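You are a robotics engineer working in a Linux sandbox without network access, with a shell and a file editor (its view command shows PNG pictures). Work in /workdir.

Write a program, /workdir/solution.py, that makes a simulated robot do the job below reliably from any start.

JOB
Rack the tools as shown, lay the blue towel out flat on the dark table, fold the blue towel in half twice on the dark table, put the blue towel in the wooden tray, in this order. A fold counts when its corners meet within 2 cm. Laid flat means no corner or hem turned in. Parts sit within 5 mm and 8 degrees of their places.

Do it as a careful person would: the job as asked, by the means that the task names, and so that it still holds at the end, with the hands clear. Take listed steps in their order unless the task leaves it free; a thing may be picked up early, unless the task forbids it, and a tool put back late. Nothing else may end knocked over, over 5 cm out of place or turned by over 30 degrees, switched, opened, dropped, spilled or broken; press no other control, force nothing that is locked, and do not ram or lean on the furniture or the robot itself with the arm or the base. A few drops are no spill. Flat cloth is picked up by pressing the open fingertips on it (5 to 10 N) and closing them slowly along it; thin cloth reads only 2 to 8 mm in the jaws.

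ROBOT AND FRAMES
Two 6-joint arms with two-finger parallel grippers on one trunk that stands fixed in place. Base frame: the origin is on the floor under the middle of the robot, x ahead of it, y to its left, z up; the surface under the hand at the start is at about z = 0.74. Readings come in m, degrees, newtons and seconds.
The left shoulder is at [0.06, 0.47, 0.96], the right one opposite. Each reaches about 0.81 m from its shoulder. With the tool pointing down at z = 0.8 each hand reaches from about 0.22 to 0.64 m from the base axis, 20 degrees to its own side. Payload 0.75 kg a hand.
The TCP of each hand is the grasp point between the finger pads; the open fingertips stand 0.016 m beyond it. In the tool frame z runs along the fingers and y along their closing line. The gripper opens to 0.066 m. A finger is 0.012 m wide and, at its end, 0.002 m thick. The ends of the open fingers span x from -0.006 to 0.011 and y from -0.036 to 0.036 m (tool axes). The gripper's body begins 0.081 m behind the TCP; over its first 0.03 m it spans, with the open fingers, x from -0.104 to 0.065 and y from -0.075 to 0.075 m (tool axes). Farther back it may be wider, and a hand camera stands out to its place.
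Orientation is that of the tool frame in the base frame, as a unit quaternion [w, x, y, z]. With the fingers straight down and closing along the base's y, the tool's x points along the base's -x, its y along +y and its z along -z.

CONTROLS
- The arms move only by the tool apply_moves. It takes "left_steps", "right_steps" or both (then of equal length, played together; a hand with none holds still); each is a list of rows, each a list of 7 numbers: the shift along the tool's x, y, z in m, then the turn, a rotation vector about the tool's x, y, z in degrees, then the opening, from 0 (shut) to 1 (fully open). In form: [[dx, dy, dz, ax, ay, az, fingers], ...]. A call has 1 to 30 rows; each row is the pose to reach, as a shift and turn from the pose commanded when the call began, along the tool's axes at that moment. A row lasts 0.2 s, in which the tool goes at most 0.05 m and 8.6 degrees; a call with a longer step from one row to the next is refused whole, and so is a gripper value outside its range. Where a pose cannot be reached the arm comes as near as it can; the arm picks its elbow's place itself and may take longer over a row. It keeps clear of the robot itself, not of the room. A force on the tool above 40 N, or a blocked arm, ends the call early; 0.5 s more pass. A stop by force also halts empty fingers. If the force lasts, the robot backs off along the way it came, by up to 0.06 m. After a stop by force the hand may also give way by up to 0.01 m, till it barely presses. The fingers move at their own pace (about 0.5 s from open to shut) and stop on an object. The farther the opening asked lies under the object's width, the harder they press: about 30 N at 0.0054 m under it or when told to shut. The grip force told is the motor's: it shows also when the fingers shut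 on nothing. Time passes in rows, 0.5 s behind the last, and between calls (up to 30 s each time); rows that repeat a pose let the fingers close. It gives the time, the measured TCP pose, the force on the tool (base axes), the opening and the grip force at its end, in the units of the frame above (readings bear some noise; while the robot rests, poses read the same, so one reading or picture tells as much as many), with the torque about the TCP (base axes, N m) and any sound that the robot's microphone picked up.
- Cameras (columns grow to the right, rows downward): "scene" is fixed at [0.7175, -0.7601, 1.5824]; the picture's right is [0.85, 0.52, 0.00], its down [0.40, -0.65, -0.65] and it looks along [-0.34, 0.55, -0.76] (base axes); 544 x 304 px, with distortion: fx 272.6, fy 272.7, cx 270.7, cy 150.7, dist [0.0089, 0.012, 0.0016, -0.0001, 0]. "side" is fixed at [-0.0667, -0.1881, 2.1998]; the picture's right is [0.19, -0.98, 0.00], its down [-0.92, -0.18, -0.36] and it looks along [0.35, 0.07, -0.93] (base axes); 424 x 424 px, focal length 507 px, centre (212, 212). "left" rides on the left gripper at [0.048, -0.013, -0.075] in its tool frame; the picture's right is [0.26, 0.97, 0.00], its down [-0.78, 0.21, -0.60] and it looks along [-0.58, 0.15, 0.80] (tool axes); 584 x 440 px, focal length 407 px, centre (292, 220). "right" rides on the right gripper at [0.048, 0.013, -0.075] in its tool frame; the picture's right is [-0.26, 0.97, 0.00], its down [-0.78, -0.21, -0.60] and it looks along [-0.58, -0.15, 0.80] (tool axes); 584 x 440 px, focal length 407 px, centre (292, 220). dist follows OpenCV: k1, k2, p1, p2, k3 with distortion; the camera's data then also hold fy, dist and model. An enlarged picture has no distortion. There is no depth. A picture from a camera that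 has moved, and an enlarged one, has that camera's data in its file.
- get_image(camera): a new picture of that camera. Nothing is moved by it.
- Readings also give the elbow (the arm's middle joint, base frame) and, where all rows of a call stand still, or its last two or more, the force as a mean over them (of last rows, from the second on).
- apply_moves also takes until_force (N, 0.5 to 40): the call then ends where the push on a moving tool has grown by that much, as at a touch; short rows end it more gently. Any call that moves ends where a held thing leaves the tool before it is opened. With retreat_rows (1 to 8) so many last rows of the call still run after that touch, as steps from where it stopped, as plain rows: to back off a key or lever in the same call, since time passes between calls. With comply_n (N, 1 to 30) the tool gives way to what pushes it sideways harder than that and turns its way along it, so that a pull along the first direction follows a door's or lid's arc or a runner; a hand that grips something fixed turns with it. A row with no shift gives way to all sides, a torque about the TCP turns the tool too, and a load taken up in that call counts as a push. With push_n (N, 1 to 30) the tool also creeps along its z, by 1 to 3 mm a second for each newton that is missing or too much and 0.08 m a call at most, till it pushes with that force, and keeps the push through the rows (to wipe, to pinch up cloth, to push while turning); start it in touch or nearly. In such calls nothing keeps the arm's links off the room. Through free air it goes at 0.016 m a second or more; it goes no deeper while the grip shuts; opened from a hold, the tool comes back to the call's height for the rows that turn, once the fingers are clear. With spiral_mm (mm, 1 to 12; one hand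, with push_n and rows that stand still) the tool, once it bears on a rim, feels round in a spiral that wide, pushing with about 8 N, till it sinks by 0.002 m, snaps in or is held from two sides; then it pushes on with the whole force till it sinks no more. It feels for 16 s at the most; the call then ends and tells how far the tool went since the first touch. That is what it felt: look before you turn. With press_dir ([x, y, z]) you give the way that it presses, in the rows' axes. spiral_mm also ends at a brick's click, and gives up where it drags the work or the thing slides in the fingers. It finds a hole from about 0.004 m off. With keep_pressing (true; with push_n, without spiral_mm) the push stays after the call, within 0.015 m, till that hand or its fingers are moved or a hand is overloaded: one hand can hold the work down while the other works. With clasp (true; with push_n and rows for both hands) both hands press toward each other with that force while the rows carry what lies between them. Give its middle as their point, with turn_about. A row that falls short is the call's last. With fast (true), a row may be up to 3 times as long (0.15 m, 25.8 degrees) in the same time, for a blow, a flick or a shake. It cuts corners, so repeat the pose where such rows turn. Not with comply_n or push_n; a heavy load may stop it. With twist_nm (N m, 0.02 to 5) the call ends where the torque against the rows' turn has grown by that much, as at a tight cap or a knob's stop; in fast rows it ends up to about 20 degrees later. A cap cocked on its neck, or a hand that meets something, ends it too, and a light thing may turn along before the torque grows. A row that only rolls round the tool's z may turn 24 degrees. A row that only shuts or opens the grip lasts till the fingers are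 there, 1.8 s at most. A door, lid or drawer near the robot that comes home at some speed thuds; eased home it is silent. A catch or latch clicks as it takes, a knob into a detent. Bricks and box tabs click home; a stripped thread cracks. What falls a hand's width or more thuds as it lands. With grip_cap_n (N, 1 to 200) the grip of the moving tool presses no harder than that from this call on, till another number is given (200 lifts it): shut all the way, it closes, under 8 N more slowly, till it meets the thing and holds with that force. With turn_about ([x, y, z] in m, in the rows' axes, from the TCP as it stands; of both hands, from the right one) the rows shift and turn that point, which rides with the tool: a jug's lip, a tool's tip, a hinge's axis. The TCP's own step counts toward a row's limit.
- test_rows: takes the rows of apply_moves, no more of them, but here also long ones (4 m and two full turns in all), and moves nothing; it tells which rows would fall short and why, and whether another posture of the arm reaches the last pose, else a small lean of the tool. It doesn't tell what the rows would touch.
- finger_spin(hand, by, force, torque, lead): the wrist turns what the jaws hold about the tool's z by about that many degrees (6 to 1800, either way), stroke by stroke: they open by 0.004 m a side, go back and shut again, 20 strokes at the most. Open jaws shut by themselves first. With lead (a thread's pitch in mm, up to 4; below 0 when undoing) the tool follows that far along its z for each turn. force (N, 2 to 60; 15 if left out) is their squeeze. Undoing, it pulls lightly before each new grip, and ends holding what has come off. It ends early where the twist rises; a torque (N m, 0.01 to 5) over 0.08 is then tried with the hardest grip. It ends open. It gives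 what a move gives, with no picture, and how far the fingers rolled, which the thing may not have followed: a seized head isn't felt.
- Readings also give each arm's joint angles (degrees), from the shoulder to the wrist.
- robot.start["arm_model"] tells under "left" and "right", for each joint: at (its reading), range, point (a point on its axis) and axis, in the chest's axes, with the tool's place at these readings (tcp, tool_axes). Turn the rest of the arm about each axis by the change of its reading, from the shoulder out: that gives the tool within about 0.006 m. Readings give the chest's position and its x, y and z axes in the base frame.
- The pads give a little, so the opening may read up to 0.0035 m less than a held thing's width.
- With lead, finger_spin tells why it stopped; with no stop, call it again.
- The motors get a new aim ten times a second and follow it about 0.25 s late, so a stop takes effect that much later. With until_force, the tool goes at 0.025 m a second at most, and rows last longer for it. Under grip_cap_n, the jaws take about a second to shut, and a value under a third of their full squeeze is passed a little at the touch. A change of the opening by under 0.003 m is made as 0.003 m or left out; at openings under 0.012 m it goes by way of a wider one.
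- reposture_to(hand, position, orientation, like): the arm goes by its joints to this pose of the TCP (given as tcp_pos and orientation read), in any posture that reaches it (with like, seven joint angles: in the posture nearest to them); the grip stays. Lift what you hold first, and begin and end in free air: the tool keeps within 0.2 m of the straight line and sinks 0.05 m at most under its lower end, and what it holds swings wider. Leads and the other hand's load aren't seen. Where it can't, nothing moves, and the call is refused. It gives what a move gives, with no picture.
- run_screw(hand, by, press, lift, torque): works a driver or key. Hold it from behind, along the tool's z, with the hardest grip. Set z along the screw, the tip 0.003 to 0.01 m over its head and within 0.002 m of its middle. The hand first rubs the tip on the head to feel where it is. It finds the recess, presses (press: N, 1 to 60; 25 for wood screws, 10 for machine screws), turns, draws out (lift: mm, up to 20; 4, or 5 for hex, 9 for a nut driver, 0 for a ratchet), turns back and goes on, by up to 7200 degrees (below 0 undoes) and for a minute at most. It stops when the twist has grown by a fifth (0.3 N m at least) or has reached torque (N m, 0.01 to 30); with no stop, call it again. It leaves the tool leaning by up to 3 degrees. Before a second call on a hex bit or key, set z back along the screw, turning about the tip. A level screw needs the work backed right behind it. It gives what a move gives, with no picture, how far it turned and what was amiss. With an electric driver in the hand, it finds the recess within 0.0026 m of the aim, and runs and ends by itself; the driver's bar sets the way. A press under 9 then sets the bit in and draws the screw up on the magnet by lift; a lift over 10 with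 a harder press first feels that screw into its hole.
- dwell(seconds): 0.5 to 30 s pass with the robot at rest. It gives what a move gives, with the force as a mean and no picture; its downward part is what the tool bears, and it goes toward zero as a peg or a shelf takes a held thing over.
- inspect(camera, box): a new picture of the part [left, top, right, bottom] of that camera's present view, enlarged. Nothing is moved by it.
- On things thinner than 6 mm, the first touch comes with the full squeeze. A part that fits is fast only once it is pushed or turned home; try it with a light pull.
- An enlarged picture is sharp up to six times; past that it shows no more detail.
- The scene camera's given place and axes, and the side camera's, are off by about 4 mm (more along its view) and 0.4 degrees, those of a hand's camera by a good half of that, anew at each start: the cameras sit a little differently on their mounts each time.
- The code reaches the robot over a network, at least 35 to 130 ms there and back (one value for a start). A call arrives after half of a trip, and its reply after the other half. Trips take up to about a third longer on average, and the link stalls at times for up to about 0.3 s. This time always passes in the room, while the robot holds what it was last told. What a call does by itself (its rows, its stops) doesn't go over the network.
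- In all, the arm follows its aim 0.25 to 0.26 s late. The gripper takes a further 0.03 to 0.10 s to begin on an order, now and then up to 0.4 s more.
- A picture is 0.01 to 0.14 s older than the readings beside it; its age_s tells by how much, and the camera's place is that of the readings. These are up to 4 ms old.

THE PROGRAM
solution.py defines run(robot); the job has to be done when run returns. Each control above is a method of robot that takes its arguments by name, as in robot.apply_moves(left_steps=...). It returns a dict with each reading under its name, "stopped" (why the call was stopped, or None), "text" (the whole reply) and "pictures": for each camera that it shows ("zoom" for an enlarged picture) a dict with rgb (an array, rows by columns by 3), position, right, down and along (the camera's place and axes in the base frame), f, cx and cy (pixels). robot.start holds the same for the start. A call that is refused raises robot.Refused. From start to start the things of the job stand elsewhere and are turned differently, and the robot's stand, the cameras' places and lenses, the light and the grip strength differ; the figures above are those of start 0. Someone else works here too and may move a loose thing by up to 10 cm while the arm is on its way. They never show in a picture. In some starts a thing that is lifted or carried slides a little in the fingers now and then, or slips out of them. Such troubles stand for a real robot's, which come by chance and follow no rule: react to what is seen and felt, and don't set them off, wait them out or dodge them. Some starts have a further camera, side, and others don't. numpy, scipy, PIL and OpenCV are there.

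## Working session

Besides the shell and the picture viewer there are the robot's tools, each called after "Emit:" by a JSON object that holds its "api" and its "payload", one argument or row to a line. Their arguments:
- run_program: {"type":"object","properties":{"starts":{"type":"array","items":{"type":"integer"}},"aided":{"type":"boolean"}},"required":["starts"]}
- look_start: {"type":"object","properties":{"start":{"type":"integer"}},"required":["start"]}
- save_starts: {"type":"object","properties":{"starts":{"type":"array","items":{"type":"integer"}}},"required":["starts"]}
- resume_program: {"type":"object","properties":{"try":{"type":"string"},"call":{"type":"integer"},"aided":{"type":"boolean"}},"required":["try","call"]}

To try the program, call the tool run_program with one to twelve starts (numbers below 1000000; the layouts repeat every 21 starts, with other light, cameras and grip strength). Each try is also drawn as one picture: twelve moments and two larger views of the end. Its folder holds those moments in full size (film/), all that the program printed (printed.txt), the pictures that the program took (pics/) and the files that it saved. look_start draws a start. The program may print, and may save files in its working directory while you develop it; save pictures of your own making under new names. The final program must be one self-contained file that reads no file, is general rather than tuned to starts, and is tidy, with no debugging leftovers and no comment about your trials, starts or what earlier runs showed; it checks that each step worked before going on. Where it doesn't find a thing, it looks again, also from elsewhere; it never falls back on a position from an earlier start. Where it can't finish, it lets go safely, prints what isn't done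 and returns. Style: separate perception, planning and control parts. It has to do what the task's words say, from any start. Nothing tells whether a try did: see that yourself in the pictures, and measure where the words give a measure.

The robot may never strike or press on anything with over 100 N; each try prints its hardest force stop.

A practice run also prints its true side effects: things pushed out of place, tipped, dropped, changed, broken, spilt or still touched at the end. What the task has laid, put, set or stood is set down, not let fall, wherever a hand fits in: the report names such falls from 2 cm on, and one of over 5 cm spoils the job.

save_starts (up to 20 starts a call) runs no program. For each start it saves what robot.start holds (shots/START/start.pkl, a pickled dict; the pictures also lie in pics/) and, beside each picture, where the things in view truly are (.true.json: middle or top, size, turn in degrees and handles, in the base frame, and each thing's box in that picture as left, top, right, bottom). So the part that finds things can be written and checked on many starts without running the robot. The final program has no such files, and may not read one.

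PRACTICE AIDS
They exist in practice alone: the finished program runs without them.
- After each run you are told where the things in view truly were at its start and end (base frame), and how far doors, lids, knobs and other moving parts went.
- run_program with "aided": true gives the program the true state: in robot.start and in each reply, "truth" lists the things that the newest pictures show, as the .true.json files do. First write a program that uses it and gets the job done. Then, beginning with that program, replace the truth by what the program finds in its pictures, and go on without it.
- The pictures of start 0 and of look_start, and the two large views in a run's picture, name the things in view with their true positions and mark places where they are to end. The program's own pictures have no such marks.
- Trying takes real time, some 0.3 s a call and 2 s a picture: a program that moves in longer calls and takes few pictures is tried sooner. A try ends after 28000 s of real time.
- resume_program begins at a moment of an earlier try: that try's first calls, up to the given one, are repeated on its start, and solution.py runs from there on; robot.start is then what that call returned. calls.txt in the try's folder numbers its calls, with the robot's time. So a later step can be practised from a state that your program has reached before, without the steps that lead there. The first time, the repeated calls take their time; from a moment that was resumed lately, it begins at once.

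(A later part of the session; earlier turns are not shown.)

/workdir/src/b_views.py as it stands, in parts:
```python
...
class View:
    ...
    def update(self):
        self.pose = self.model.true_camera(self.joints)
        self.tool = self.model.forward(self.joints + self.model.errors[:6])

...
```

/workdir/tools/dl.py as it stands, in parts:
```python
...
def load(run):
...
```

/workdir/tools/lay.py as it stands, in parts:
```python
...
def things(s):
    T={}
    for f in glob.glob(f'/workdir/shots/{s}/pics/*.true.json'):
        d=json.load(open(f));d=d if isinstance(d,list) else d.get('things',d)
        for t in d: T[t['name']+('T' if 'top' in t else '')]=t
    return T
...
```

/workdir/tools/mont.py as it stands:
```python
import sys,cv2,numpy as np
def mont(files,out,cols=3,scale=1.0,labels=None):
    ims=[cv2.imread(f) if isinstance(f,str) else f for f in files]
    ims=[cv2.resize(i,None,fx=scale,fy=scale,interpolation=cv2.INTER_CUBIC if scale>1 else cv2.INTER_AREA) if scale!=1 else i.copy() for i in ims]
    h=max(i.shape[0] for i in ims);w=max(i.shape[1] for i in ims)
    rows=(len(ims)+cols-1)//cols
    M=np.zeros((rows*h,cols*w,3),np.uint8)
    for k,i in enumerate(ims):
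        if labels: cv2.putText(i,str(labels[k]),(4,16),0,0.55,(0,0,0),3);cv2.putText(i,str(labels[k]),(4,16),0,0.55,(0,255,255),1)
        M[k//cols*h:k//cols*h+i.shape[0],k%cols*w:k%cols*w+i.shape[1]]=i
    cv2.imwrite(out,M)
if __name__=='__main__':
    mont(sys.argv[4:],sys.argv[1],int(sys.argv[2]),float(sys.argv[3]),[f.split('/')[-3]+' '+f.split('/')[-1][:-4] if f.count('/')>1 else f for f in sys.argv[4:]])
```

```bash
cd /workdir; cat src/b_views.py src/e_towel_sight.py
```

```text
# ======================================================================================
# Perception: views and calibration
# ======================================================================================

# One open finger's outline: (x, y, z) in the tool frame, y counted outward from its pad.
FINGER_SHAPE = np.array([[x, y, z] for z, xs, ys in ((0.017, (-0.007, 0.007), (0.0, 0.003)),
                                                     (-0.020, (-0.019, 0.019), (0.0, 0.013)),
                                                     (-0.050, (-0.029, 0.029), (0.0, 0.020)))
                         for x in xs for y in ys])


class Chart:
    """A level grid over the table; rows run along x and columns along y."""

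    def __init__(self, low, high, step):
        self.low, self.step = np.array(low[:2], float), step
        self.shape = tuple(int(n) + 1 for n in np.round((np.array(high[:2]) - self.low) / step))

    @classmethod
    def around(cls, centre, radius, step):
        return cls(np.asarray(centre)[:2] - radius, np.asarray(centre)[:2] + radius, step)

    def place(self, cells):
        return self.low + np.asarray(cells, float) * self.step

    def cell(self, xy):
        return (np.asarray(xy)[..., :2] - self.low) / self.step

    def places(self):
        return self.place(np.moveaxis(np.indices(self.shape), 0, -1))

    def sample(self, image, xy, outside=0.0):
        cells = np.moveaxis(self.cell(xy), -1, 0)
        return ndimage.map_coordinates(image.astype(np.float32), cells, order=1, cval=outside)


class View:
    """One picture with its camera. A hand camera's pose follows the calibration of its arm."""

    def __init__(self, picture, model=None, opening=MAX_OPENING):
        self.rgb = np.ascontiguousarray(picture["rgb"], np.uint8)
        self.K = np.array([[picture["f"], 0.0, picture["cx"] - 0.5],
                           [0.0, picture.get("fy", picture["f"]), picture["cy"] - 0.5], [0.0, 0.0, 1.0]])
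        if "dist" in picture:
            self.rgb = cv2.undistort(self.rgb, self.K, np.array(picture["dist"], float))
        self.size = self.rgb.shape[1::-1]
        self.model, self.pose = model, camera_pose(picture)
        self.clear = np.ones(self.rgb.shape[:2], np.uint8)
        if model is not None:
            self.joints = model.camera_joints(self.pose)
            self.update()
            self._hide_fingers(opening)

    def update(self):
        self.pose = self.model.true_camera(self.joints)
        self.tool = self.model.forward(self.joints + self.model.errors[:6])

    def _hide_fingers(self, opening):
        for side in (-1.0, 1.0):
            shape = (FINGER_SHAPE + [0.0, opening / 2, 0.0]) * [1.0, side, 1.0]
            self.hide(self.tool.p + shape @ self.tool.R.T, 8)

    def hide(self, points, margin=0):
        """Mark the outline of these points as blocked."""
        pixels, depth = self.project(points)
        if (depth > 0.005).sum() >= 3:
            hull = cv2.convexHull(np.clip(pixels[depth > 0.005], -5000, 5000).astype(np.int32))
            cv2.fillPoly(self.clear, [hull], 0)
            cv2.polylines(self.clear, [hull], True, 0, 2 * margin + 1)

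    def hide_balls(self, centres, radii):
        pixels, depth = self.project(centres)
        for pixel, distance, radius in zip(pixels, depth, radii):
            if distance > radius and np.abs(pixel).max() < 5000:
                cv2.circle(self.clear, tuple(int(n) for n in pixel), int(self.K[0, 0] * (1.2 * radius + 0.005) / distance), 0, -1)

    def project(self, points):
        c = (np.asarray(points) - self.pose.p) @ self.pose.R @ self.K.T
        return c[..., :2] / np.maximum(c[..., 2:], 1e-6), c[..., 2]

    def rays(self, pixels):
        """Directions in the camera's own axes, scaled to unit depth."""
        return at_height(pixels, 1.0) @ np.linalg.inv(self.K).T

    def on_level(self, pixels, z):
        d = self.rays(pixels) @ self.pose.R.T
        return self.pose.p + d * ((z - self.pose.p[2]) / d[..., 2])[..., None]

    def sample(self, image, pixels):
        """Values of a picture-sized array at these pixels; zero outside."""
        flat = np.asarray(pixels, np.float32).reshape(-1, 2)
        count = len(flat)
        grid = np.concatenate([flat, np.zeros((-count % 1024, 2), np.float32)]).reshape(-1, 1024, 2)
        values = cv2.remap(image, np.clip(grid, -9, 9999), None, cv2.INTER_LINEAR)
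        return values.reshape((-1,) + image.shape[2:])[:count].reshape(np.shape(pixels)[:-1] + image.shape[2:])

    def sees(self, points):
        pixels, depth = self.project(points)
        return (self.sample(self.clear, pixels) > 0) & (depth > 0.01)

    def homography(self, chart, z):
        plane = np.array([[0.0, chart.step, chart.low[0]], [chart.step, 0.0, chart.low[1]], [0.0, 0.0, z]])
        return self.K @ self.pose.R.T @ (plane - np.outer(self.pose.p, UP))

    def flatten(self, image, chart, z=TABLE_Z):
        """A picture-sized array as it would lie on the chart at this height."""
        return cv2.warpPerspective(image, self.homography(chart, z), chart.shape[::-1],
                                   flags=cv2.INTER_LINEAR | cv2.WARP_INVERSE_MAP)

    def steep_part(self, sine):
        """Mask of the clear pixels that look down at least this steeply."""
        rays = self.rays(np.moveaxis(np.indices(self.clear.shape)[::-1], 0, -1).astype(np.float32))
        return self.clear * (unit(rays) @ self.pose.R[2] < -sine)

    def coverage(self, chart, z=TABLE_Z, sine=0.25):
        """Which cells of the chart the view shows."""
        ahead = (at_height(chart.places(), z) - self.pose.p) @ self.pose.R[:, 2] > 0
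        return (self.flatten(self.steep_part(sine) * 255, chart, z) > 250) & ahead


def masked_blur(image, mask, sigma):
    weight = mask.astype(np.float32)
    total = cv2.GaussianBlur(weight, (0, 0), sigma) + 1e-4
    if image.ndim == 3:
        weight, total = weight[..., None], total[..., None]
    return cv2.GaussianBlur(image * weight, (0, 0), sigma) / total


def grain_map(view, chart):
    """The table's grain on the chart with even contrast, and the mask of where it is seen."""
    rgb = view.rgb.astype(np.float32)
    wood = (rgb[..., 0] > 1.08 * rgb[..., 2]).astype(np.uint8) * 255
    mask = view.coverage(chart, sine=0.45) & (view.flatten(wood, chart) > 128)
    mask = cv2.erode(mask.astype(np.uint8), np.ones((3, 3), np.uint8))
    shade = view.flatten(cv2.GaussianBlur(np.log(rgb[..., 1:].mean(2) + 10), (0, 0), 0.6), chart)
    grain = np.clip(masked_blur(shade, mask, 0.8) - masked_blur(shade, mask, 4.0), -0.08, 0.08)
    grain *= mask / np.sqrt(masked_blur(grain * grain, mask, 8.0) + 1e-5)
    return grain.astype(np.float16), mask


def match_grain(first, second, search, half=13):
    """Cells (column, row) of the same spots of grain in two maps, or None if they do not agree."""
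    both = cv2.erode(first[1] & second[1], np.ones((2 * half - 5,) * 2, np.uint8))
    border = half + search + 1
    cells = np.argwhere(both[border:-border:12, border:-border:12]) * 12 + border
    pairs = []
    for r, c in cells[np.random.default_rng(0).permutation(len(cells))[:60]]:
        patch = first[0][r - half:r + half + 1, c - half:c + half + 1].astype(np.float32)
        area = second[0][r - border + 1:r + border, c - border + 1:c + border].astype(np.float32)
        _, peak, _, (x, y) = cv2.minMaxLoc(cv2.matchTemplate(area, patch, cv2.TM_CCORR) / patch.size)
        if peak < 0.3 or not (0 < x < 2 * search and 0 < y < 2 * search):
            continue
        s = cv2.matchTemplate(area[y - 1:y + 2 * half + 2, x - 1:x + 2 * half + 2], patch, cv2.TM_CCOEFF_NORMED)
        mixed = (s[2, 2] + s[0, 0] - s[0, 2] - s[2, 0]) / 4
        curvature = np.array([[s[1, 2] - 2 * s[1, 1] + s[1, 0], mixed], [mixed, s[2, 1] - 2 * s[1, 1] + s[0, 1]]])
        if s[1, 1] < 0.5 or np.linalg.eigvalsh(curvature).max() > -0.01:
            continue
        rest = -np.linalg.solve(curvature, [(s[1, 2] - s[1, 0]) / 2, (s[2, 1] - s[0, 1]) / 2])
        if np.abs(rest).max() <= 1:
            pairs.append([(c, r), (c + x - search + rest[0], r + y - search + rest[1])])
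    if len(pairs) < 9:
        return None
    pairs = np.array(pairs, float)
    _, agree = cv2.findHomography(pairs[:, 0], pairs[:, 1], cv2.RANSAC, 1.2)
    return pairs[agree[:, 0] > 0] if agree is not None and agree.sum() >= 9 else None


def calibrate(models, views):
    """Fit both arms' errors so that all hand views agree on the table's grain.

    Returns the number of agreeing matches for each hand.
    """
    chart = Chart((0.19, -0.80), (1.05, 0.80), 0.00125)
    spread = np.tile([4.0] * 6 + [0.002] * 3 + [0.25] * 3, 2)
    of_hand = [np.array([v.model.hand == hand for v in views]) for hand in HANDS]
    joints = np.array([v.joints for v in views])
    counts = {hand: 0 for hand in HANDS}
    for search, scales in ((56, (30.0, 10.0, 3.0, 1.0)), (16, (3.0, 1.0, 0.5)), (4, (0.5, 0.4))):
        maps = [grain_map(v, chart) for v in views]
        owners, rays = [], []
        for i in range(len(views)):
            for j in range(i):
                overlap = (maps[i][1][::8, ::8] & maps[j][1][::8, ::8]).sum()
                pairs = match_grain(maps[i], maps[j], search) if overlap > 80 else None
                if pairs is not None:
                    spots = at_height(chart.place(pairs[..., ::-1]), TABLE_Z)
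                    rays.append(np.stack([views[k].rays(views[k].project(spots[:, n])[0])
                                          for n, k in enumerate((i, j))], 1))
                    owners += [(i, j)] * len(pairs)
        if not owners:
            break
        owners, rays = np.array(owners), np.concatenate(rays)

        def residuals(x):
            places, axes = np.zeros((len(views), 3)), np.zeros((len(views), 3, 3))
            for hand, mine, errors in zip(HANDS, of_hand, x.reshape(2, 12)):
                places[mine], axes[mine] = models[hand].true_camera(joints[mine], errors)
            d = np.einsum("nkij,nkj->nki", axes[owners], rays)
            depth = (TABLE_Z - places[owners, 2]) / d[..., 2]
            spots = places[owners, :2] + d[..., :2] * depth[..., None]
            misses = (spots[:, 0] - spots[:, 1]) * (views[0].K[0, 0] / depth.mean(1))[:, None]
            return np.concatenate([misses.ravel(), 2.0 * x / spread])

        x = np.concatenate([models[hand].errors for hand in HANDS])
        for scale in scales:
            x = gauss_newton(residuals, x, spread * 1e-3, 3, scale, 2 * len(owners))
        agree = length(residuals(x)[:2 * len(owners)].reshape(-1, 2)) < 1.0
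        for hand, mine, errors in zip(HANDS, of_hand, x.reshape(2, 12)):
            models[hand].errors = errors
            counts[hand] = int((agree & mine[owners].all(1)).sum())
        for view in views:
            view.update()
    return counts


# ======================================================================================
# Perception: the towel
# ======================================================================================

TOWEL_LONG, TOWEL_SHORT = 0.365, 0.265
TOWEL_DIAGONAL = float(np.hypot(TOWEL_LONG, TOWEL_SHORT))
CLOTH_Z = TABLE_Z + 0.002


def disc(radius):
    return cv2.getStructuringElement(cv2.MORPH_ELLIPSE, (2 * int(round(radius)) + 1,) * 2)


def largest_part(mask):
    labels, count = ndimage.label(mask)
    return labels == 1 + np.argmax(np.bincount(labels.ravel())[1:]) if count else mask > 0


def warmth(view):
    """Logarithm of red over blue at each pixel."""
    rgb = cv2.GaussianBlur(view.rgb.astype(np.float32), (0, 0), 0.6) + 8.0
    return np.log(rgb[..., 0] / rgb[..., 2])


def blue_part(view):
    rgb = cv2.GaussianBlur(view.rgb.astype(np.float32), (0, 0), 1.0)
    blue = (warmth(view) < -0.1) & (rgb[..., 2] > rgb[..., 1]) & (rgb[..., 2] > 35)
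    return cv2.morphologyEx(blue.astype(np.uint8), cv2.MORPH_OPEN, disc(1))


def cloth_part(view, distance):
    """Pixels of the towel where it lies about so far off against the table, and how white each pixel is (0 to 1)."""
    per_metre = view.K[0, 0] / distance
    blue, warm = blue_part(view), warmth(view)
    body = cv2.morphologyEx(blue, cv2.MORPH_CLOSE, disc(0.008 * per_metre))
    near = cv2.dilate(body, disc(0.010 * per_metre))
    stripes = (cv2.erode(body - blue, disc(1)) & view.clear) > 0
    ground = ((cv2.dilate(near, disc(0.015 * per_metre)) - near) & view.clear) > 0
    if stripes.sum() < 20 or ground.sum() < 20:
        return body, np.zeros_like(warm)
    white = np.median(warm[stripes])
    pale = warm < (white + np.median(warm[ground])) / 2
    darkest = cv2.erode(cv2.GaussianBlur(warm, (0, 0), 1.0), disc(0.009 * per_metre))
    return (cv2.morphologyEx(body | (near & pale), cv2.MORPH_OPEN, disc(1)),
            np.clip((warm - darkest) / np.maximum(white - darkest, 0.08), 0.0, 1.0))


Tip = namedtuple("Tip", "place inward angle")
Corner = namedtuple("Corner", "place inward long_edge flaw")
Hem = namedtuple("Hem", "ends length")
Rectangle = namedtuple("Rectangle", "centre axes size")


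class TowelMap:
    """The towel's outline on the table, from one or more views."""

    def __init__(self, views, z=CLOTH_Z, chart=Chart((0.20, -0.90), (1.0, 0.55), 0.0015)):
        self.views, self.chart = views, chart
        votes, weights = np.zeros((2,) + chart.shape, np.float32)
        self.whiteness, best = np.zeros((2,) + chart.shape, np.float32)
        places = chart.places()
        for view in views:
            height = view.pose.p[2] - z
            weight = view.coverage(chart, z, 0.5) * (height ** 2 / (height ** 2 + length(places - view.pose.p[:2]) ** 2)) ** 4
            cloth, whiteness = cloth_part(view, 1.15 * height)
            votes += weight * view.flatten(cloth * 255, chart, z) / 255.0
            self.whiteness[weight > best] = view.flatten(whiteness, chart, z)[weight > best]
            best = np.maximum(best, weight)
            weights += weight
        self.seen = weights > 0
        self.mask = ndimage.binary_fill_holes(largest_part(votes > 0.55 * weights))
        self.area = self.mask.sum() * chart.step ** 2
        self.found = self.area > 0.001
        if self.found:
            contour = max(cv2.findContours(self.mask.astype(np.uint8), cv2.RETR_EXTERNAL, cv2.CHAIN_APPROX_NONE)[0], key=len)
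            self.outline = chart.place(contour[:, 0, ::-1])
            self.centre = places[self.mask].mean(0)

    def unseen_rim(self):
        """Places next to the outline that no view shows."""
        rim = cv2.dilate(self.mask.astype(np.uint8), disc(5)) > 0
        return self.chart.place(np.argwhere(rim & ~self.seen))

    def around(self, places, radius=0.03):
        """Within the radius of each place: the share of cloth, the way toward it and the share that is seen."""
        offsets = (np.argwhere(disc(8)) - 8) * radius / 8
        spots = np.asarray(places)[..., None, :] + offsets
        cloth = self.chart.sample(self.mask, spots)
        return cloth.mean(-1), unit(cloth @ offsets), self.chart.sample(self.seen, spots).mean(-1)

    def tips(self):
        """The pointed places of the outline that are in full view, sharpest first."""
        share, inward, seen = self.around(self.outline)
        share = ndimage.gaussian_filter1d(share, 1.5, mode="wrap")
        peaks = (share == ndimage.minimum_filter1d(share, int(0.04 / self.chart.step), mode="wrap")) & (share < 0.42) & (seen > 0.8)
        return sorted((Tip(self.outline[i], inward[i], 360.0 * share[i]) for i in np.flatnonzero(peaks)), key=lambda c: c.angle)

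    def tip_near(self, place, reach):
        return min((c for c in self.tips() if length(c.place - place) < reach), key=lambda c: length(c.place - place), default=None)

    def stripes_near(self, place):
        """The direction of the stripes on the cloth round this place."""
        chart = Chart.around(place, 0.045, 0.001)
        inside = cv2.erode((self.chart.sample(self.mask, chart.places()) > 0.9).astype(np.uint8), disc(3))
        total = 0j
        for view in self.views:
            shade = cv2.GaussianBlur(view.flatten(warmth(view), chart, CLOTH_Z), (0, 0), 1.0)
            slope = np.gradient(shade, axis=0) + 1j * np.gradient(shade, axis=1)
            total += (slope ** 2)[(inside & cv2.erode(view.coverage(chart).astype(np.uint8), disc(3))) > 0].sum()
        return across(direction(np.degrees(np.angle(total)) / 2))

    def corner(self, tip):
        """The tip as a corner of the towel. Its flaw is under 1 if it looks like a true one that lies flat."""
        first = np.argmin(length(self.outline - tip.place))
        middles, edges, crooked = [], [], []
        for step in (1, -1):
            run = self.outline[(first + step * np.arange(45)) % len(self.outline)]
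            run = run[np.abs(length(run - tip.place) - 0.029) < 0.021]
            if len(run) < 5:
                return Corner(tip.place, tip.inward, across(tip.inward), np.inf)
            middles.append(run.mean(0))
            edge = np.linalg.svd(run - middles[-1])[2][0]
            edges.append(edge * np.sign(edge @ (middles[-1] - tip.place)))
            crooked.append(np.std(run @ across(edge)))
        normals = across(np.array(edges))
        meeting = np.linalg.lstsq(normals, (normals * middles).sum(1), rcond=None)[0]
        stripes = self.stripes_near(tip.place + 0.035 * tip.inward)
        skew = np.abs(normals @ stripes)
        flaws = (abs(edges[0] @ edges[1]) / 0.3, skew.min() / 0.25, length(meeting - tip.place) / 0.008, max(crooked) / 0.0018)
        return Corner(meeting if flaws[2] < 1 else tip.place, unit(edges[0] + edges[1]), edges[np.argmin(skew)], max(flaws))

    def corners(self):
        return [self.corner(tip) for tip in self.tips()]

    def hems(self):
        """The stretches of the outline where a long edge lies open: a stripe runs along it at a set depth."""
        rim = ndimage.gaussian_filter1d(self.outline, 2.0, axis=0, mode="wrap")
        along = unit(np.roll(rim, -5, 0) - np.roll(rim, 5, 0))
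        inward = across(along) * np.sign(self.chart.sample(self.mask, rim + 0.006 * across(along)).mean() - 0.5)
        depths = np.arange(0.001, 0.028, 0.001)
        white = self.chart.sample(self.whiteness, rim[:, None] + depths[:, None] * inward[:, None]) > 0.5
        deepest = (white * depths).max(1)
        corners = [c for c in self.corners() if c.flaw < 1.3]
        hems = [Hem([a, b], length(a.place - b.place)) for a, b in combinations(corners, 2)
                if abs(length(a.place - b.place) - TOWEL_LONG) < 0.03
                and min(a.long_edge @ unit(b.place - a.place), b.long_edge @ unit(a.place - b.place)) > 0.9
                and across(a.long_edge) @ a.inward * (across(b.long_edge) @ b.inward) < 0]
        for low, high in ((0.0015, 0.008), (0.0095, 0.018)):
            good = ndimage.median_filter((deepest > low) & (deepest < high), 25, mode="wrap")
            order = np.roll(np.arange(len(rim)), -np.argmin(good))
            for (part,) in ndimage.find_objects(ndimage.label(good[order])[0]):
                run = order[part]
                if len(run) < 60:
                    continue
                ends = []
                for piece in (run[:24], run[:-25:-1]):
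                    edge = unit(rim[piece[-1]] - rim[piece[6]])
                    rough = Corner(rim[piece[0]], unit(edge + unit(inward[piece[6:]].mean(0))), edge, 2.0)
                    ends.append(next((c for c in corners if length(c.place - rough.place) < 0.035 and c.long_edge @ edge > 0.9), rough))
                line = np.concatenate([[ends[0].place], rim[run[20:-20:10]], [ends[1].place]])
                hems.append(Hem(ends, length(np.diff(line, axis=0)).sum()))
        return hems

    def gaps(self, places):
        """How far these places are from the outline."""
        return length(np.asarray(places)[..., None, :] - self.outline).min(-1)

    def misfit(self, size):
        """How far the outline is from being a rectangle of this size, the longer side first."""
        box = self.rectangle()
        t = np.linspace(-0.5, 0.5, 21)
        rim = np.concatenate([np.stack(pair, -1) for end in (-0.5, 0.5) for pair in ((t, 0 * t + end), (0 * t + end, t))])
        return max(np.abs(box.size - size).max(), self.gaps(box.centre + (rim * box.size) @ box.axes).max())

    def is_flat(self):
        """Whether the whole towel shows, with four square corners and edges of their full lengths."""
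        corners = [c.place for c in self.corners() if c.flaw < 1.0]
        if len(corners) != 4 or self.area < 0.96 * TOWEL_LONG * TOWEL_SHORT:
            return False
        apart = np.sort([length(a - b) for a, b in combinations(corners, 2)])
        return np.abs(apart - np.repeat([TOWEL_SHORT, TOWEL_LONG, TOWEL_DIAGONAL], 2)).max() < 0.02

    def middle_line(self, place, way):
        """The middle of the cloth on the line through this place."""
        steps = np.arange(-0.25, 0.25, 0.001)
        line = place + steps[:, None] * way
        cloth = self.chart.sample(self.mask, line[:, None] + np.linspace(-0.015, 0.015, 7)[:, None] * across(way)).mean(1)
        return cloth @ line / cloth.sum()

    def rectangle(self):
        """The smallest rectangle round the outline; its first axis is the longer one."""
        centre, size, angle = cv2.minAreaRect(self.outline.astype(np.float32))
        if size[0] < size[1]:
            size, angle = size[::-1], angle + 90.0
        return Rectangle(np.array(centre), turn(2, angle)[:2, :2].T, np.array(size))
```

```bash
cd /workdir; cat exp/dev.py exp/dev2.py exp/dev3.py exp/cl7.py tools/build.sh /tmp/a.py; cat tools/fake.py; cat tools/lay.py tools/o.sh
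```

```text
import pickle, time, os, sys, traceback
np.set_printoptions(precision=4,suppress=True,linewidth=200)
class Spy:
    def __init__(s,robot):
        s.r=robot;s.start=robot.start;s.Refused=robot.Refused;s.truth={};s.body=None
        if robot.start.get('t',1)>0:
            z=pickle.load(open('/workdir/cal/start%s.pkl'%hashlib_key(robot),'rb')) if os.path.exists('/workdir/cal/start%s.pkl'%hashlib_key(robot)) else pickle.load(open('/workdir/shots/%s/start.pkl'%hashlib_key(robot),'rb'))
            s.start={**z,**robot.start,'pictures':z['pictures'],'arm_model':z['arm_model']}
        elif int(hashlib_key(robot))>39: pickle.dump(dict(robot.start),open('/workdir/cal/start%s.pkl'%hashlib_key(robot),'wb'))
        s.f=open('log.stream','wb');s.n=0;s.t=robot.start.get('t',0);s.rec('start',{},s.start,0)
    def rec(s,name,k,r,w):
        d=dict(r);d['pictures']={c:{a:(cv2.imencode('.png',v)[1] if a=='rgb' else v) for a,v in p.items()} for c,p in r.get('pictures',{}).items()};d['wall']=w
        if s.body: d['errors']={h:m.errors.copy() for h,m in s.body.models.items()}
        for t in r.get('truth') or []: s.truth[t['name']+('T' if 'top' in t else '')]=t
        s.t=r.get('t',s.t)
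        pickle.dump((name,k,d),s.f);s.f.flush()
    def __getattr__(s,name):
        def f(**k):
            if s.t>globals().get('TMAX',1e9): raise SystemExit('time cap')
            t=time.time();r=getattr(s.r,name)(**k);s.n+=1;s.rec(name,k,r,time.time()-t)
            ex={a:b for a,b in r.items() if not a.startswith(('left_','right_','chest','truth','text','pictures','taken','stops so','stopped in')) and 'joints allow' not in a and a!='t' and b}
            if ex: note('   !',ex)
            return r
        return f
_F=None;SPY=None
def note(*a):
    global _F
    if _F is None: _F=open('o.txt','w')
    print(f'[{SPY.n} {SPY.t:.0f}s]' if SPY else '',*a,file=_F,flush=True)
def show(b,h,tag=''):
    a=b.arms[h];note(tag,h,'pos',(a.pose.p*1e3).round(1),'lag',((a.pose.p-a.aim.p)*1e3).round(1),'F',a.force.round(1),'w',a.width,b.reply[h+'_finger_force'])
def run(robot):
    global SPY
    SPY=Spy(robot);t=time.time();c=time.process_time()
    try: main(SPY)
    except SystemExit as e: note(e)
    except BaseException: note(traceback.format_exc());print(traceback.format_exc()[-200:])
    print('wall %.0f cpu %.0f'%(time.time()-t,time.process_time()-c))
def boot(robot):
    b=Body(robot);robot.body=b;cv2.setNumThreads(1)
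    f='/workdir/cal/%s.pkl'%hashlib_key(robot)
    if robot.start['t']>0:
        for h,e in pickle.load(open(f,'rb')).items(): b.models[h].errors=e
        for h in HANDS:
            b.arms[h].command_known=False
            if b.arms[h].width<.015: b.arms[h].grip=0
        return b,None
    if os.path.exists(f) and not globals().get('SURVEY_ALWAYS'):
        for h,e in pickle.load(open(f,'rb')).items(): b.models[h].errors=e
        return b,None
    views,m=survey(b);note('matches',m,*[b.models[h].errors.round(3) for h in HANDS])
    pickle.dump({h:b.models[h].errors for h in HANDS},open(f,'wb'))
    return b,views
def hashlib_key(robot): return os.path.basename(os.getcwd()).split('start')[1].split('_')[0]
def true_room(b,robot):
    import sys;sys.path.insert(0,'/workdir/tools');from lay import things
    T=things(int(hashlib_key(robot))%21);T.update(things(int(hashlib_key(robot))%21+21) if int(hashlib_key(robot))%21<19 else {})
    for n,t in T.items():
        if 'size' in t and 'centre' in t:
            s=t['size'];b.room.solids[n]=[Solid(t['centre'],t['foot_top_z'][1],(0,0),0,s[0]/2) if s[0]==s[1] else Solid(t['centre'],t['foot_top_z'][1],(s[0]/2,s[1]/2),t['yaw'])]
    return T
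def corners(robot): return ' '.join(str(c) for c in (np.array(robot.truth['blue towel']['own_corners'])*1000).round().astype(int))+' open %s'%robot.truth['blue towel']['lies_open'] if 'blue towel' in robot.truth else ''
def plan_pinch(pl,*a,**k):
    c=pinch_choices(pl,*a,**k);return (0,c[0]) if c else None
def tc(robot,k=None):
    c=np.array(robot.truth['blue towel']['own_corners']);return c if k is None else c[k]
def snap(b,h,tag=''):
    b.look(h);note(tag,'w %.4f'%b.arms[h].width,'F',b.arms[h].force.round(0),'tip',(b.arms[h].fingertip*1e3).round(0),corners(b.robot))
def ramp(b,grips,step=.005,hold=0):
    n=max(int(np.ceil(max(abs(b.arms[h].grip-g) for h,g in grips.items())/step)),1)
    qv=np.outer(np.arange(n+hold)%2,np.eye(6)[5])*0.8
    b.play({h:b.arms[h].command+qv for h in grips},{h:np.append(np.linspace(b.arms[h].grip,g,n+1)[1:],[g]*hold) for h,g in grips.items()})
def down(b,h,place,closing,opening,depth=-.005,slack=10):
    f=plan_pinch(b.planners[h],place,direction(closing),slack=slack,other=False);t=b.models[h].forward(f[1].posture)
    b.travel({h:b.models[h].inverse(raised(t,.06))},hold=1,grips={h:opening},gap=.015)
    for z in (.025,.008,depth): b.settle({h:raised(t,z)})
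    return t
def move(b,h,d,speed=.06,**k):
    a=b.arms[h].aim;b.shift({h:Pose(a.p+np.array(d),a.R)},speed,1,**k)
def variant():
    import fcntl
    with open('/workdir/exp/counter','r+') as f:
        fcntl.flock(f,fcntl.LOCK_EX);n=int(f.read() or 0);f.seek(0);f.write(str(n+1));f.truncate()
    note('variant',n);print('variant',n);return n
def remove(b,T,name,to,h='left'):
    t=T[name];c=np.array(t['centre']);b.room.solids.pop(name)
    f=plan_pinch(b.planners[h],c[:2],direction(0.),slack=90.,z=c[2]-.005,other=False);p=b.models[h].forward(f[1].posture)
    b.travel({h:b.models[h].inverse(raised(p,.09))},hold=1,grips={h:.066},gap=.015);b.settle({h:p});b.set_grips({h:0.});b.lift([h],.15)
    q=Pose(at_height(to,p.p[2]+.01),p.R);b.travel({h:b.models[h].inverse(raised(q,.12))},gap=.01);b.settle({h:q});b.set_grips({h:.066});b.lift([h],.15)
def shove(b,T,name,d,h='left'):
    t=T[name];c=np.array(t['centre']);b.room.solids.pop(name)
    f=plan_pinch(b.planners[h],c[:2],direction(0.),slack=90.,z=t['foot_top_z'][1],other=False);p=b.models[h].forward(f[1].posture)
    b.travel({h:b.models[h].inverse(raised(p,.05))},hold=1,grips={h:.02},gap=.015);b.settle({h:raised(p,.01)});b.settle({h:raised(p,-.006)});move(b,h,d);b.lift([h],.1)
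def edge_pinch(b,W,h,edge,way,d=.036,out=.012,L=5.,F=8.,an=1):
    a=b.arms[h];op=d+out
    f=plan_pinch(b.planners[h],edge+(d-op/2)*way,way,slack=0.,other=False);t=b.models[h].forward(f[1].posture);s=f[1].inner;W.inner[h]=s
    t=raised(tool_at(t.p+t.R@FINGERTIP,t.R@turn(0,-s*L)),op/2*abs(np.sin(np.radians(L)))-.002)
    b.travel({h:b.models[h].inverse(raised(t,.035))},hold=1,grips={h:op},gap=.005)
    for z in (.01,-.001): b.settle({h:raised(t,z)})
    b.press([h],F,4);l0=s*np.degrees(np.arcsin(a.pose.R[2,1]));b.look(h)
    W.work_fingers([h],np.append(np.linspace(op,0,9)[1:],[0.]*3),F,an,grip_cap_n=15);b.look(h)
    note('edge %.1f/%.0f'%(a.width*1e3,a.squeeze),'lean %.1f'%l0,'tip',(a.fingertip*1e3).round(),'off %.0f'%((a.fingertip[:2]-edge)@way*1e3),corners(b.robot))
VAR={}
def spread_of(robot):
    c=tc(robot);return 'D01 %.0f D23 %.0f D03 %.0f D12 %.0f max %.0f'%(*[1e3*length(c[i]-c[j]) for i,j in ((0,1),(2,3),(0,3),(1,2))],1e3*length(c[:,None]-c).max())
def tray_of(T):
    t=T['wooden tray'];return Rectangle(np.array(t['centre'][:2]),turn(2,t['yaw'])[:2,:2].T,0)
TMAX=380
def main(robot):
    b,_=boot(robot);T=true_room(b,robot);W=TowelWork(b,np.array(T['blue towel']['centre'][:2]));v=variant()
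    VAR.update([{},dict(lead=1),dict(F=13.),dict(lead=1,F=13.)][v%4]);note(VAR)
    if int(hashlib_key(robot))%21==14:
        if robot.start['t']>0: b.room.solids.pop('shaker cap')
        else: remove(b,T,'shaker cap',np.array([.5,.52]))
    centre,way=plan_spot(b.planners,b.room)
    if robot.start['t']>0: W.place=centre;m=W.map_towel()
    else: m=W.spread(centre,way)
    globals()["TMAX"]=robot.t+190;note('FLAT')
    c,w=plan_strip(b.planners,b.room);W.fold(m,1,c,w);W.place=c;m=W.map_towel();note('FOLD1',c,bearing(w),spread_of(robot))
    c=plan_packet(b.room);W.fold(m,0,c,direction(0.),-w);W.place=c;m=W.map_towel();note('FOLD2',spread_of(robot))
    t=tray_of(T);W.into_tray(m,t);W.place=t.centre;W.map_towel();note('TRAY',spread_of(robot))
#!/bin/bash
cd /workdir; (echo 'import os;os.environ["OMP_NUM_THREADS"]=os.environ["OPENBLAS_NUM_THREADS"]="1"'; cat src/*.py exp/dev.py exp/dev2.py exp/dev3.py "$@") > solution.py; python3 -m py_compile solution.py
python3 tools/lint.py solution.py; echo -n 0 > exp/counter
import sys,os;sys.path.insert(0,'/workdir/tools')
from fake import *
n=int(sys.argv[1]);d=f'/tmp/smoke_start{n}';os.makedirs(d,exist_ok=True);os.chdir(d)
exec(open('/workdir/solution.py').read())
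class FM(TowelMap):
    def __init__(s,c,size,ang=0):
        s.chart=Chart((0.20, -0.90), (1.0, 0.55), 0.0015);P=(s.chart.places()-c)@turn(2,ang)[:2,:2];s.mask=(np.abs(P)<np.array(size)/2).all(-1);s.seen=s.mask|True;s.views=[];s.whiteness=((np.abs(P[...,0])>size[0]/2-.005)*1.);s.stripes_near=lambda p:direction(ang+90);s.found=True
        s.outline=s.chart.place(max(cv2.findContours(s.mask.astype(np.uint8), cv2.RETR_EXTERNAL, cv2.CHAIN_APPROX_NONE)[0], key=len)[:,0,::-1]);s.centre=np.array(c);s.area=size[0]*size[1]
def main(robot):
    global TowelMap
    b=Body(robot);T=true_room(b,robot)
    for k in list(b.room.solids):
        if k not in('tool stand','wooden tray','spoon rest','leaflet','base plate'): del b.room.solids[k]
    b.room.solids['tool stand'][0].top=.92
    W=TowelWork(b,np.array(T['blue towel']['centre'][:2]));centre,way=plan_spot(b.planners,b.room);
    for hd in (1,-1):
        def tcn(start,w): return Corner(start-.03*w,w,direction(bearing(w)+hd*45),0)
        W.trailing_corner=tcn
        def wc(e):
            u=unit(b.arms['left'].fingertip[:2]-e);return Corner(e,direction(bearing(u)+hd*45),u,0)
        W.wing_corner=wc
        W.open_out(FM(T['blue towel']['centre'][:2],(.15,.12)),centre,way);W.set_down(centre);
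    m=FM(centre,(.26,.36),bearing(way));W.lay_again(m,centre,way)
    t0=time.time();c,w=plan_strip(b.planners,b.room);print('strip',c,bearing(w),time.time()-t0);W.fold(m,1,c,w);p=plan_packet(b.room);W.fold(FM(c,(.14,.37),bearing(w)),0,p,direction(0.),-w)
    W.into_tray(FM(p,(.19,.14),0),tray_of(T));print(p,robot.r.t)
TMAX=1e9;run(Fake(n))
# kinematic stand-in for smoke tests of motion code
from lib import *
class Fake:
    class Refused(Exception): pass
    def __init__(s,n):
        s.start=pickle.load(open(f'/workdir/shots/{n}/start.pkl','rb'));s.M={h:ArmModel(h,s.start) for h in HANDS};s.t=0
        s.P={h:Pose(np.array(s.start[h+'_tcp_pos']),q2R(s.start[h+'_orientation'])) for h in HANDS};s.w=dict.fromkeys(HANDS,.066);s.thick=.004
    def rep(s):
        r={'t':s.t,'stopped':None,'pictures':{},'text':''}
        for h in HANDS:
            x,y,z,w=Rotation.from_matrix(s.P[h].R).as_quat();q=s.M[h].inverse(s.P[h])
            r.update({h+'_tcp_pos':s.P[h].p,h+'_orientation':[w,x,y,z],h+'_force':[0,0,0],h+'_gripper_width':max(s.w[h],s.thick),h+'_finger_force':0,h+'_joint angles':np.insert(q,2,0)})
        return r
    def apply_moves(s,**k):
        for h in HANDS:
            if h+'_steps' in k:
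                r=np.array(k[h+'_steps']);assert len(r)<=30;R=from_rotvec(np.vstack([[0,0,0],r[:,3:6]]));P=np.vstack([[0,0,0],r[:,:3]])
                assert length(np.diff(P,axis=0)).max()<=.05 and length(to_rotvec(np.swapaxes(R[:-1],1,2)@R[1:])).max()<=8.6,'step'
                p,R0=s.P[h];q=s.M[h].inverse(Pose(p+P@R0.T,R0@R));e=s.M[h].ease(q).min()
                if e<-3: print('UNEASY',h,e,q[np.argmin(s.M[h].ease(q))])
                s.P[h]=Pose(p+R0@P[-1],R0@R[-1]);s.w[h]=r[-1,6]*.066
        s.t+=len(r)*.2+.5;return s.rep()
    def dwell(s,seconds): s.t+=seconds;return s.rep()
    def reposture_to(s,hand,position,orientation,like): s.P[hand]=Pose(np.array(position),q2R(orientation));return s.rep()
    def get_image(s,camera):
        p=dict(s.start['pictures'].get(camera))
        if camera in HANDS:
            m=s.M[camera];P=s.P[camera];R=P.R@m.mount.R;p.update(position=P.p+P.R@m.mount.p+m.camera_bias,right=R[:,0],down=R[:,1],along=R[:,2])
        return {'pictures':{camera:p}}
import json,glob,numpy as np,cv2
from mont import mont
def things(s):
    T={}
    for f in glob.glob(f'/workdir/shots/{s}/pics/*.true.json'):
        d=json.load(open(f));d=d if isinstance(d,list) else d.get('things',d)
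        for t in d: T[t['name']+('T' if 'top' in t else '')]=t
    return T
if __name__=='__main__':
  print(things(0))
#!/bin/bash
for r in "$@"; do echo "== $r"; grep -v -E "pressed|matches|^  File|^    |hung${X:+|$X}" /workdir/runs/$r/o.txt | sed -E 's/array\(//g; s/np.float[0-9]+//g; s/ +/ /g; s/([0-9]\.[0-9]{3})[0-9]+/\1/g; s/ pos \[[^]]*\] lag \[[^]]*\]//; s/(place|inward|long_edge|flaw)=//g; s/Corner//g; s/\[ /[/g; s/[(),]//g; s/0\.([0-9])/.\1/g; s/ 74[012]\]/]/g; s/^\[([0-9]+) [0-9]+s\] pinched/~/; s/right/R/g; s/left/L/g' | cut -c1-${W:-170} | awk '/^~/{printf "%s ",$0;next}{print}'; done
```

```bash
cd /workdir; tools/build.sh exp/cl7.py; for n in 5 14 1 7; do python3 /tmp/a.py $n; tail -22 /tmp/smoke_start$n/o.txt | grep -v "^    " | cut -c1-200; done
```

```text
strip [0.42 0.08] 20.0 0.1453382968902588
UNEASY right -10.588126860607606 [ 41.2487  74.7473  18.639    5.6175  84.4599 -69.2   ]
UNEASY right -10.588126860607606 [ 41.2487  74.7473  18.639    5.6175  84.4599 -69.2   ]
UNEASY right -11.661374923461487 [ 41.2487  73.6802  17.5658   5.6011  86.59   -68.9902]
UNEASY right -12.895505022264743 [ 41.2487  73.5343  16.3317   5.5947  87.9634 -68.8554]
^^^^
  File "<string>", line 1531, in fold
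  File "<string>", line 1291, in pinch
  File "<string>", line 1122, in travel
  File "<string>", line 803, in route
Trouble: the left arm finds no free way

wall 2 cpu 2
[126 188s] hems [(np.float64(0.35849382233308025), [(array([0.5894, 0.1573]), np.float64(0.2572082560417421)), (array([ 0.5581, -0.1999]), np.float64(0.2572082560417411))]), (np.float64(0.358445429794
[135 194s] pressed [-0.    -0.    -0.001] left pos [362.4 148.  757. ] lag [ 0. -0.  3.] F [0 0 0] w 0.056 0
[135 194s] pressed [ 0.     0.    -0.001] right pos [ 332.4 -146.8  757. ] lag [ 0. -0.  3.] F [0 0 0] w 0.056 0
[138 198s] pinched left 4.0/0 right 4.0/0
[144 205s] hung 
[149 212s] laid  [array([375., 125.]), array([ 352., -131.])]
[162 227s] pressed [ 0.    -0.    -0.001] left pos [452.3 141.9 757. ] lag [-0.  0.  3.] F [0 0 0] w 0.056 0
[162 227s] pressed [-0.    -0.    -0.001] right pos [ 425.7 -160.9  757. ] lag [-0. -0.  3.] F [0 0 0] w 0.056 0
[165 232s] pinched left 4.0/0 right 4.0/0
[171 238s] hung 
[176 245s] laid  [array([402., 238.]), array([508., -53.])]
[181 252s] Traceback (most recent call last):
  File "<string>", line 1590, in run
  File "/tmp/a.py", line 24, in main
  File "<string>", line 1531, in fold
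  File "<string>", line 1291, in pinch
  File "<string>", line 1122, in travel
  File "<string>", line 803, in route
Trouble: the left arm finds no free way

strip [0.38 0.12] 10.0 0.1188669204711914
                                                              ~~~~~~^^^^^^^^^^^^^^^^^^^^^^^^^^^^^^^^^^^^^^^^^^^^^^^^^
  File "<string>", line 1531, in fold
  File "<string>", line 1287, in pinch
Slip

wall 2 cpu 2
[122 181s] laid  [array([403., 234.]), array([357., -25.])]
[126 187s] hems [(np.float64(0.3587353687837292), [(array([0.6185, 0.2441]), np.float64(0.23958054833803827)), (array([ 0.5564, -0.1092]), np.float64(0.23947612286749642))]), (np.float64(0.35871466580
[135 192s] pressed [ 0.    -0.    -0.001] left pos [391.5 254.7 757. ] lag [ 0. -0.  3.] F [0 0 0] w 0.056 0
[135 192s] pressed [ 0.     0.    -0.001] right pos [335.8 -36.4 757. ] lag [ 0. -0.  3.] F [0 0 0] w 0.056 0
[138 197s] pinched left 4.0/0 right 4.0/0
[144 204s] hung 
[149 211s] laid  [array([402., 231.]), array([357., -22.])]
[162 226s] pressed [-0.     0.    -0.001] left pos [480.4 240.7 757. ] lag [ 0. -0.  3.] F [0 0 0] w 0.056 0
[162 226s] pressed [ 0.     0.    -0.001] right pos [427.6 -58.6 757. ] lag [0. 0. 3.] F [0 0 0] w 0.056 0
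[165 230s] pinched left 4.0/0 right 4.0/0
[171 236s] hung 
[176 243s] laid  [array([390., 279.]), array([443., -26.])]
[178 246s] no pinch plan
[178 246s] Traceback (most recent call last):
  File "<string>", line 1590, in run
  File "/tmp/a.py", line 24, in main
  File "<string>", line 1531, in fold
  File "<string>", line 1287, in pinch
Slip

"<string>", line 1467, in open_out
  File "<string>", line 1366, in lay
  File "<string>", line 1335, in carry
  File "<string>", line 922, in plan_holds
Trouble: the arms cannot hold the towel there

wall 1 cpu 1
[7 10s] pressed [-0.    -0.    -0.001] right pos [ 616.3 -365.7  757.2] lag [-0. -0.  3.] F [0 0 0] w 0.056 0
[10 14s] pinched right 4.0/0
[17 31s] tip Corner(place=array([0.36, 0.05]), inward=array([ 0.7071, -0.7071]), long_edge=array([1., 0.]), flaw=0) 0.39499999999999963 
[23 39s] pressed [-0.    -0.    -0.001] left pos [393.2  21.  757. ] lag [-0.  0.  3.] F [0 0 0] w 0.056 0
[26 43s] pinched left 4.0/0
[31 49s] hung 
[33 52s] Traceback (most recent call last):
  File "<string>", line 1590, in run
  File "/tmp/a.py", line 22, in main
  File "<string>", line 1467, in open_out
  File "<string>", line 1366, in lay
  File "<string>", line 1335, in carry
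  File "<string>", line 922, in plan_holds
Trouble: the arms cannot hold the towel there

strip [0.41 0.08] 20.0 0.14440560340881348
UNEASY right -15.382078299936168 [ 43.958   77.0122  13.8533  -0.      89.1345 -66.042 ]
UNEASY right -15.382078299936168 [ 43.958   77.0122  13.8533  -0.      89.1345 -66.042 ]
UNEASY right -16.81983575134879 [ 43.958   76.926   12.4156  -0.      90.6584 -66.042 ]
UNEASY right -18.0 [ 43.958   76.7541  11.2354  -0.      92.0105 -66.042 ]
[ 0.39 -0.02] 313.39999999999986
wall 2 cpu 2
[126 187s] hems [(np.float64(0.35850000000000004), [(array([ 0.296, -0.249]), np.float64(3.0839528461809903e-14)), (array([0.296 , 0.1095]), np.float64(3.0839528461809903e-14))]), (np.float64(0.358500
[135 196s] pressed [-0.    -0.    -0.001] left pos [516.5  84.8 756.4] lag [-1.1  1.1  2.6] F [0 0 0] w 0.056 0
[135 196s] pressed [ 0.    -0.    -0.001] right pos [ 525.  -215.8  757. ] lag [0. 0. 3.] F [0 0 0] w 0.056 0
[138 200s] pinched left 4.0/0 right 4.0/0
[144 207s] hung 
[149 215s] laid  [array([506.,  59.]), array([ 507., -198.])]
[162 228s] pressed [ 0.     0.    -0.001] left pos [419.   81.5 757. ] lag [0. 0. 3.] F [0 0 0] w 0.056 0
[162 228s] pressed [-0.    -0.    -0.001] right pos [ 419. -221.  757.] lag [-0.  0.  3.] F [0 0 0] w 0.056 0
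[165 232s] pinched left 4.0/0 right 4.0/0
[171 238s] hung 
[176 246s] laid  [array([392., 237.]), array([497., -52.])]
[188 261s] pressed [ 0.    -0.    -0.001] left pos [460.1 104.6 757.2] lag [-0.3 -0.1  3. ] F [0 0 0] w 0.056 0
[188 261s] pressed [ 0.     0.    -0.001] right pos [357.6  67.4 754.9] lag [-1.8 -0.6  2.3] F [0 0 0] w 0.056 0
[191 265s] pinched left 4.0/0 right 4.0/0
[197 272s] hung 
[202 280s] laid  [array([454.,  27.]), array([453., -68.])]
[213 292s] pressed [ 0.    -0.    -0.001] right pos [463.5 -26.9 756.8] lag [-0. -0.  3.] F [0 0 0] w 0.056 0
[216 296s] pinched right 4.0/0
[221 304s] tray 
[223 306s] tray 
[225 308s] tray 
[227 310s] tray 
```

```bash
cd /workdir; cat /tmp/f.py; python3 - <<'E'
import pickle,numpy as np
s=pickle.load(open('shots/0/start.pkl','rb'));print(s['arm_model']['left']['range'],s['arm_model']['right']['range'])
import sys;sys.path.insert(0,'tools')
from lay import things
for n in range(21):
    T=things(n);T.update(things(n+21) if n<19 else {})
    print(n,*['%s (%.2f %.2f %d)'%(k[-5:],*T[k]['centre'][:2],T[k]['yaw']) for k in ('tool stand','wooden tray','spoon rest','leaflet') if k in T])
E
```

```text
import sys,os;sys.path.insert(0,'/workdir/tools')
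from fake import *
n=14;d=f'/tmp/smoke_start{n}';os.makedirs(d,exist_ok=True);os.chdir(d)
exec(open('/workdir/solution.py').read())
def main(robot):
    b=Body(robot);W=TowelWork(b,np.zeros(2));m=b.models['left'];print(m.upper,m.fore,m.wrist,m.shoulder)
    for sep in (.215,.135,.09):
      print('sep',sep,'cols: line angle from y axis 0..90')
      for x in (.36,.42,.47):
        for y in (0,.08,.16):
            r=[]
            for ang in (-75,-60,-45,-30,0,30,45,60,75,90):
                u=direction(90+ang);way=across(u);c=np.array([x,y]);best=np.inf
                for s in (1,-1):
                    p=W.plan({'left':(c+s*u*sep/2,way),'right':(c-s*u*sep/2,way)},slack=0.)
                    if p: best=min(best,sum(q.cost for q in p.values()))
                r.append('%4.1f'%best if best<99 else '   -')
            print(x,y,*r)
TMAX=1e9;run(Fake(n))
[[-175.0, 175.0], [-104.0, 70.0], [0.0, 0.0], [2.0, 178.0], [-175.0, 175.0], [-105.0, 126.0], [-175.0, 175.0]] [[-175.0, 175.0], [-104.0, 70.0], [0.0, 0.0], [2.0, 178.0], [-175.0, 175.0], [-105.0, 126.0], [-175.0, 175.0]]
0 stand (0.55 0.27 87)  tray (0.37 -0.47 -88)  rest (0.30 0.27 -87)
1 stand (0.60 0.24 -95)  tray (0.38 -0.36 -92)  rest (0.41 0.37 -69)
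2 stand (0.59 0.25 -113)  tray (0.38 -0.46 -86)  rest (0.30 0.25 -93)
3 stand (0.59 0.39 63)  tray (0.37 -0.27 -91)  rest (0.29 0.31 -95)
4 stand (0.58 0.44 70)  tray (0.37 -0.27 -90)  rest (0.29 0.32 -90)
5 stand (0.60 0.32 -91)  tray (0.39 -0.38 -87)  rest (0.30 0.42 -87)
6 stand (0.55 0.45 -37)  tray (0.38 -0.31 -94)  rest (0.29 0.35 -83)
7 stand (0.59 0.23 106)  tray (0.38 -0.40 -94)  rest (0.29 0.32 -90)
8 stand (0.57 0.45 -131)  tray (0.39 -0.34 -87)  rest (0.29 0.29 -87)
9 stand (0.59 0.22 -107)  tray (0.38 -0.48 -86)  rest (0.29 0.21 -82)
10 stand (0.62 0.33 -84)  tray (0.38 -0.35 -92)  rest (0.28 0.40 -85)
11 stand (0.63 0.26 -86)  tray (0.38 -0.43 -91)  rest (0.30 0.14 -79)
12 stand (0.63 0.19 -93)  tray (0.38 -0.45 -91)
13 stand (0.58 0.11 -58)  tray (0.39 -0.44 -93)  rest (0.33 0.18 -97)
14 stand (0.61 0.40 94)  tray (0.37 -0.24 -88)  rest (0.28 0.38 -90)
15 stand (0.57 0.32 -88)  tray (0.38 -0.33 -87)  rest (0.30 0.32 -83)
16 stand (0.60 0.26 -97)  tray (0.37 -0.46 -92)  rest (0.32 0.20 -76)
17 stand (0.59 0.33 95)  tray (0.38 -0.36 -95)  rest (0.34 0.37 -75)
18 stand (0.56 0.44 -72)  tray (0.39 -0.36 -90)  rest (0.32 0.27 -82) aflet (0.80 0.25 -103)
19 stand (0.61 0.30 -82)  tray (0.38 -0.49 -88)  rest (0.34 0.25 -100) aflet (0.79 0.23 -90)
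20 stand (0.57 0.35 -171)  tray (0.38 -0.37 -93)  rest (0.30 0.33 -95)
```

```bash
cd /workdir; python3 /tmp/f.py
```

```text
0.3058672097495905 0.30002068262038206 0.19972007911073936 [0.06   0.47   0.9601]
sep 0.215 cols: line angle from y axis 0..90
0.36 0  1.8  1.1  0.5  0.5  1.0  0.5  0.5  1.1  1.8    -
0.36 0.08  0.7  0.5  0.5  0.5  1.0  1.2    -    -    -  2.3
0.36 0.16    -    -  1.1  0.9  1.0    -    -    -    -    -
0.42 0    -    -  1.5  0.7  1.0  0.7  1.5    -    -    -
0.42 0.08  1.7  1.0  0.5  0.5  1.1    -    -    -    -  2.8
0.42 0.16    -  1.7  1.3  1.1  1.7    -    -    -    -    -
0.47 0    -    -    -    -  1.1    -    -    -    -    -
0.47 0.08  2.9  2.3  1.5  0.9  1.3    -    -    -    -  4.4
0.47 0.16    -  2.3  1.5  1.4  2.5    -    -    -    -    -
sep 0.135 cols: line angle from y axis 0..90
0.36 0    -  1.7  1.3  1.4  2.0  1.4  1.3  1.7    -    -
0.36 0.08  1.4  1.3  1.3  1.3  2.0  2.3    -    -    -  2.1
0.36 0.16    -  2.0  1.5  1.3  2.0    -    -    -    -    -
0.42 0    -    -  2.3  1.6  2.0  1.6  2.3    -    -    -
0.42 0.08  1.7  1.3  1.3  1.3  2.0    -    -    -    -  3.0
0.42 0.16    -  2.4  1.8  1.7  2.6    -    -    -    -    -
0.47 0    -    -    -    -  2.1    -    -    -    -    -
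0.47 0.08  3.1  2.3  1.7  1.3  2.2    -    -    -    -    -
0.47 0.16    -  2.9  2.3  2.2    -    -    -    -    -    -
sep 0.09 cols: line angle from y axis 0..90
0.36 0  2.3  2.4  2.4  2.8  3.0  2.8  2.4  2.4  2.3  2.7
0.36 0.08  1.8  1.8  1.9  2.1  2.6  3.1    -    -    -  2.5
0.36 0.16    -  2.4  1.9  1.9  2.8    -    -    -    -    -
0.42 0    -    -  3.8  2.4  2.6  2.4  3.8    -    -    -
0.42 0.08  2.0  1.7  1.9  1.9  2.6    -    -    -    -  3.2
0.42 0.16    -  2.9  2.3  2.1  3.6    -    -    -    -    -
0.47 0    -    -    -    -  2.6    -    -    -    -    -
0.47 0.08  3.3  2.5  2.4  2.0  3.1    -    -    -    -    -
0.47 0.16    -    -  2.8  2.7    -    -    -    -    -    -
wall 1 cpu 1
```

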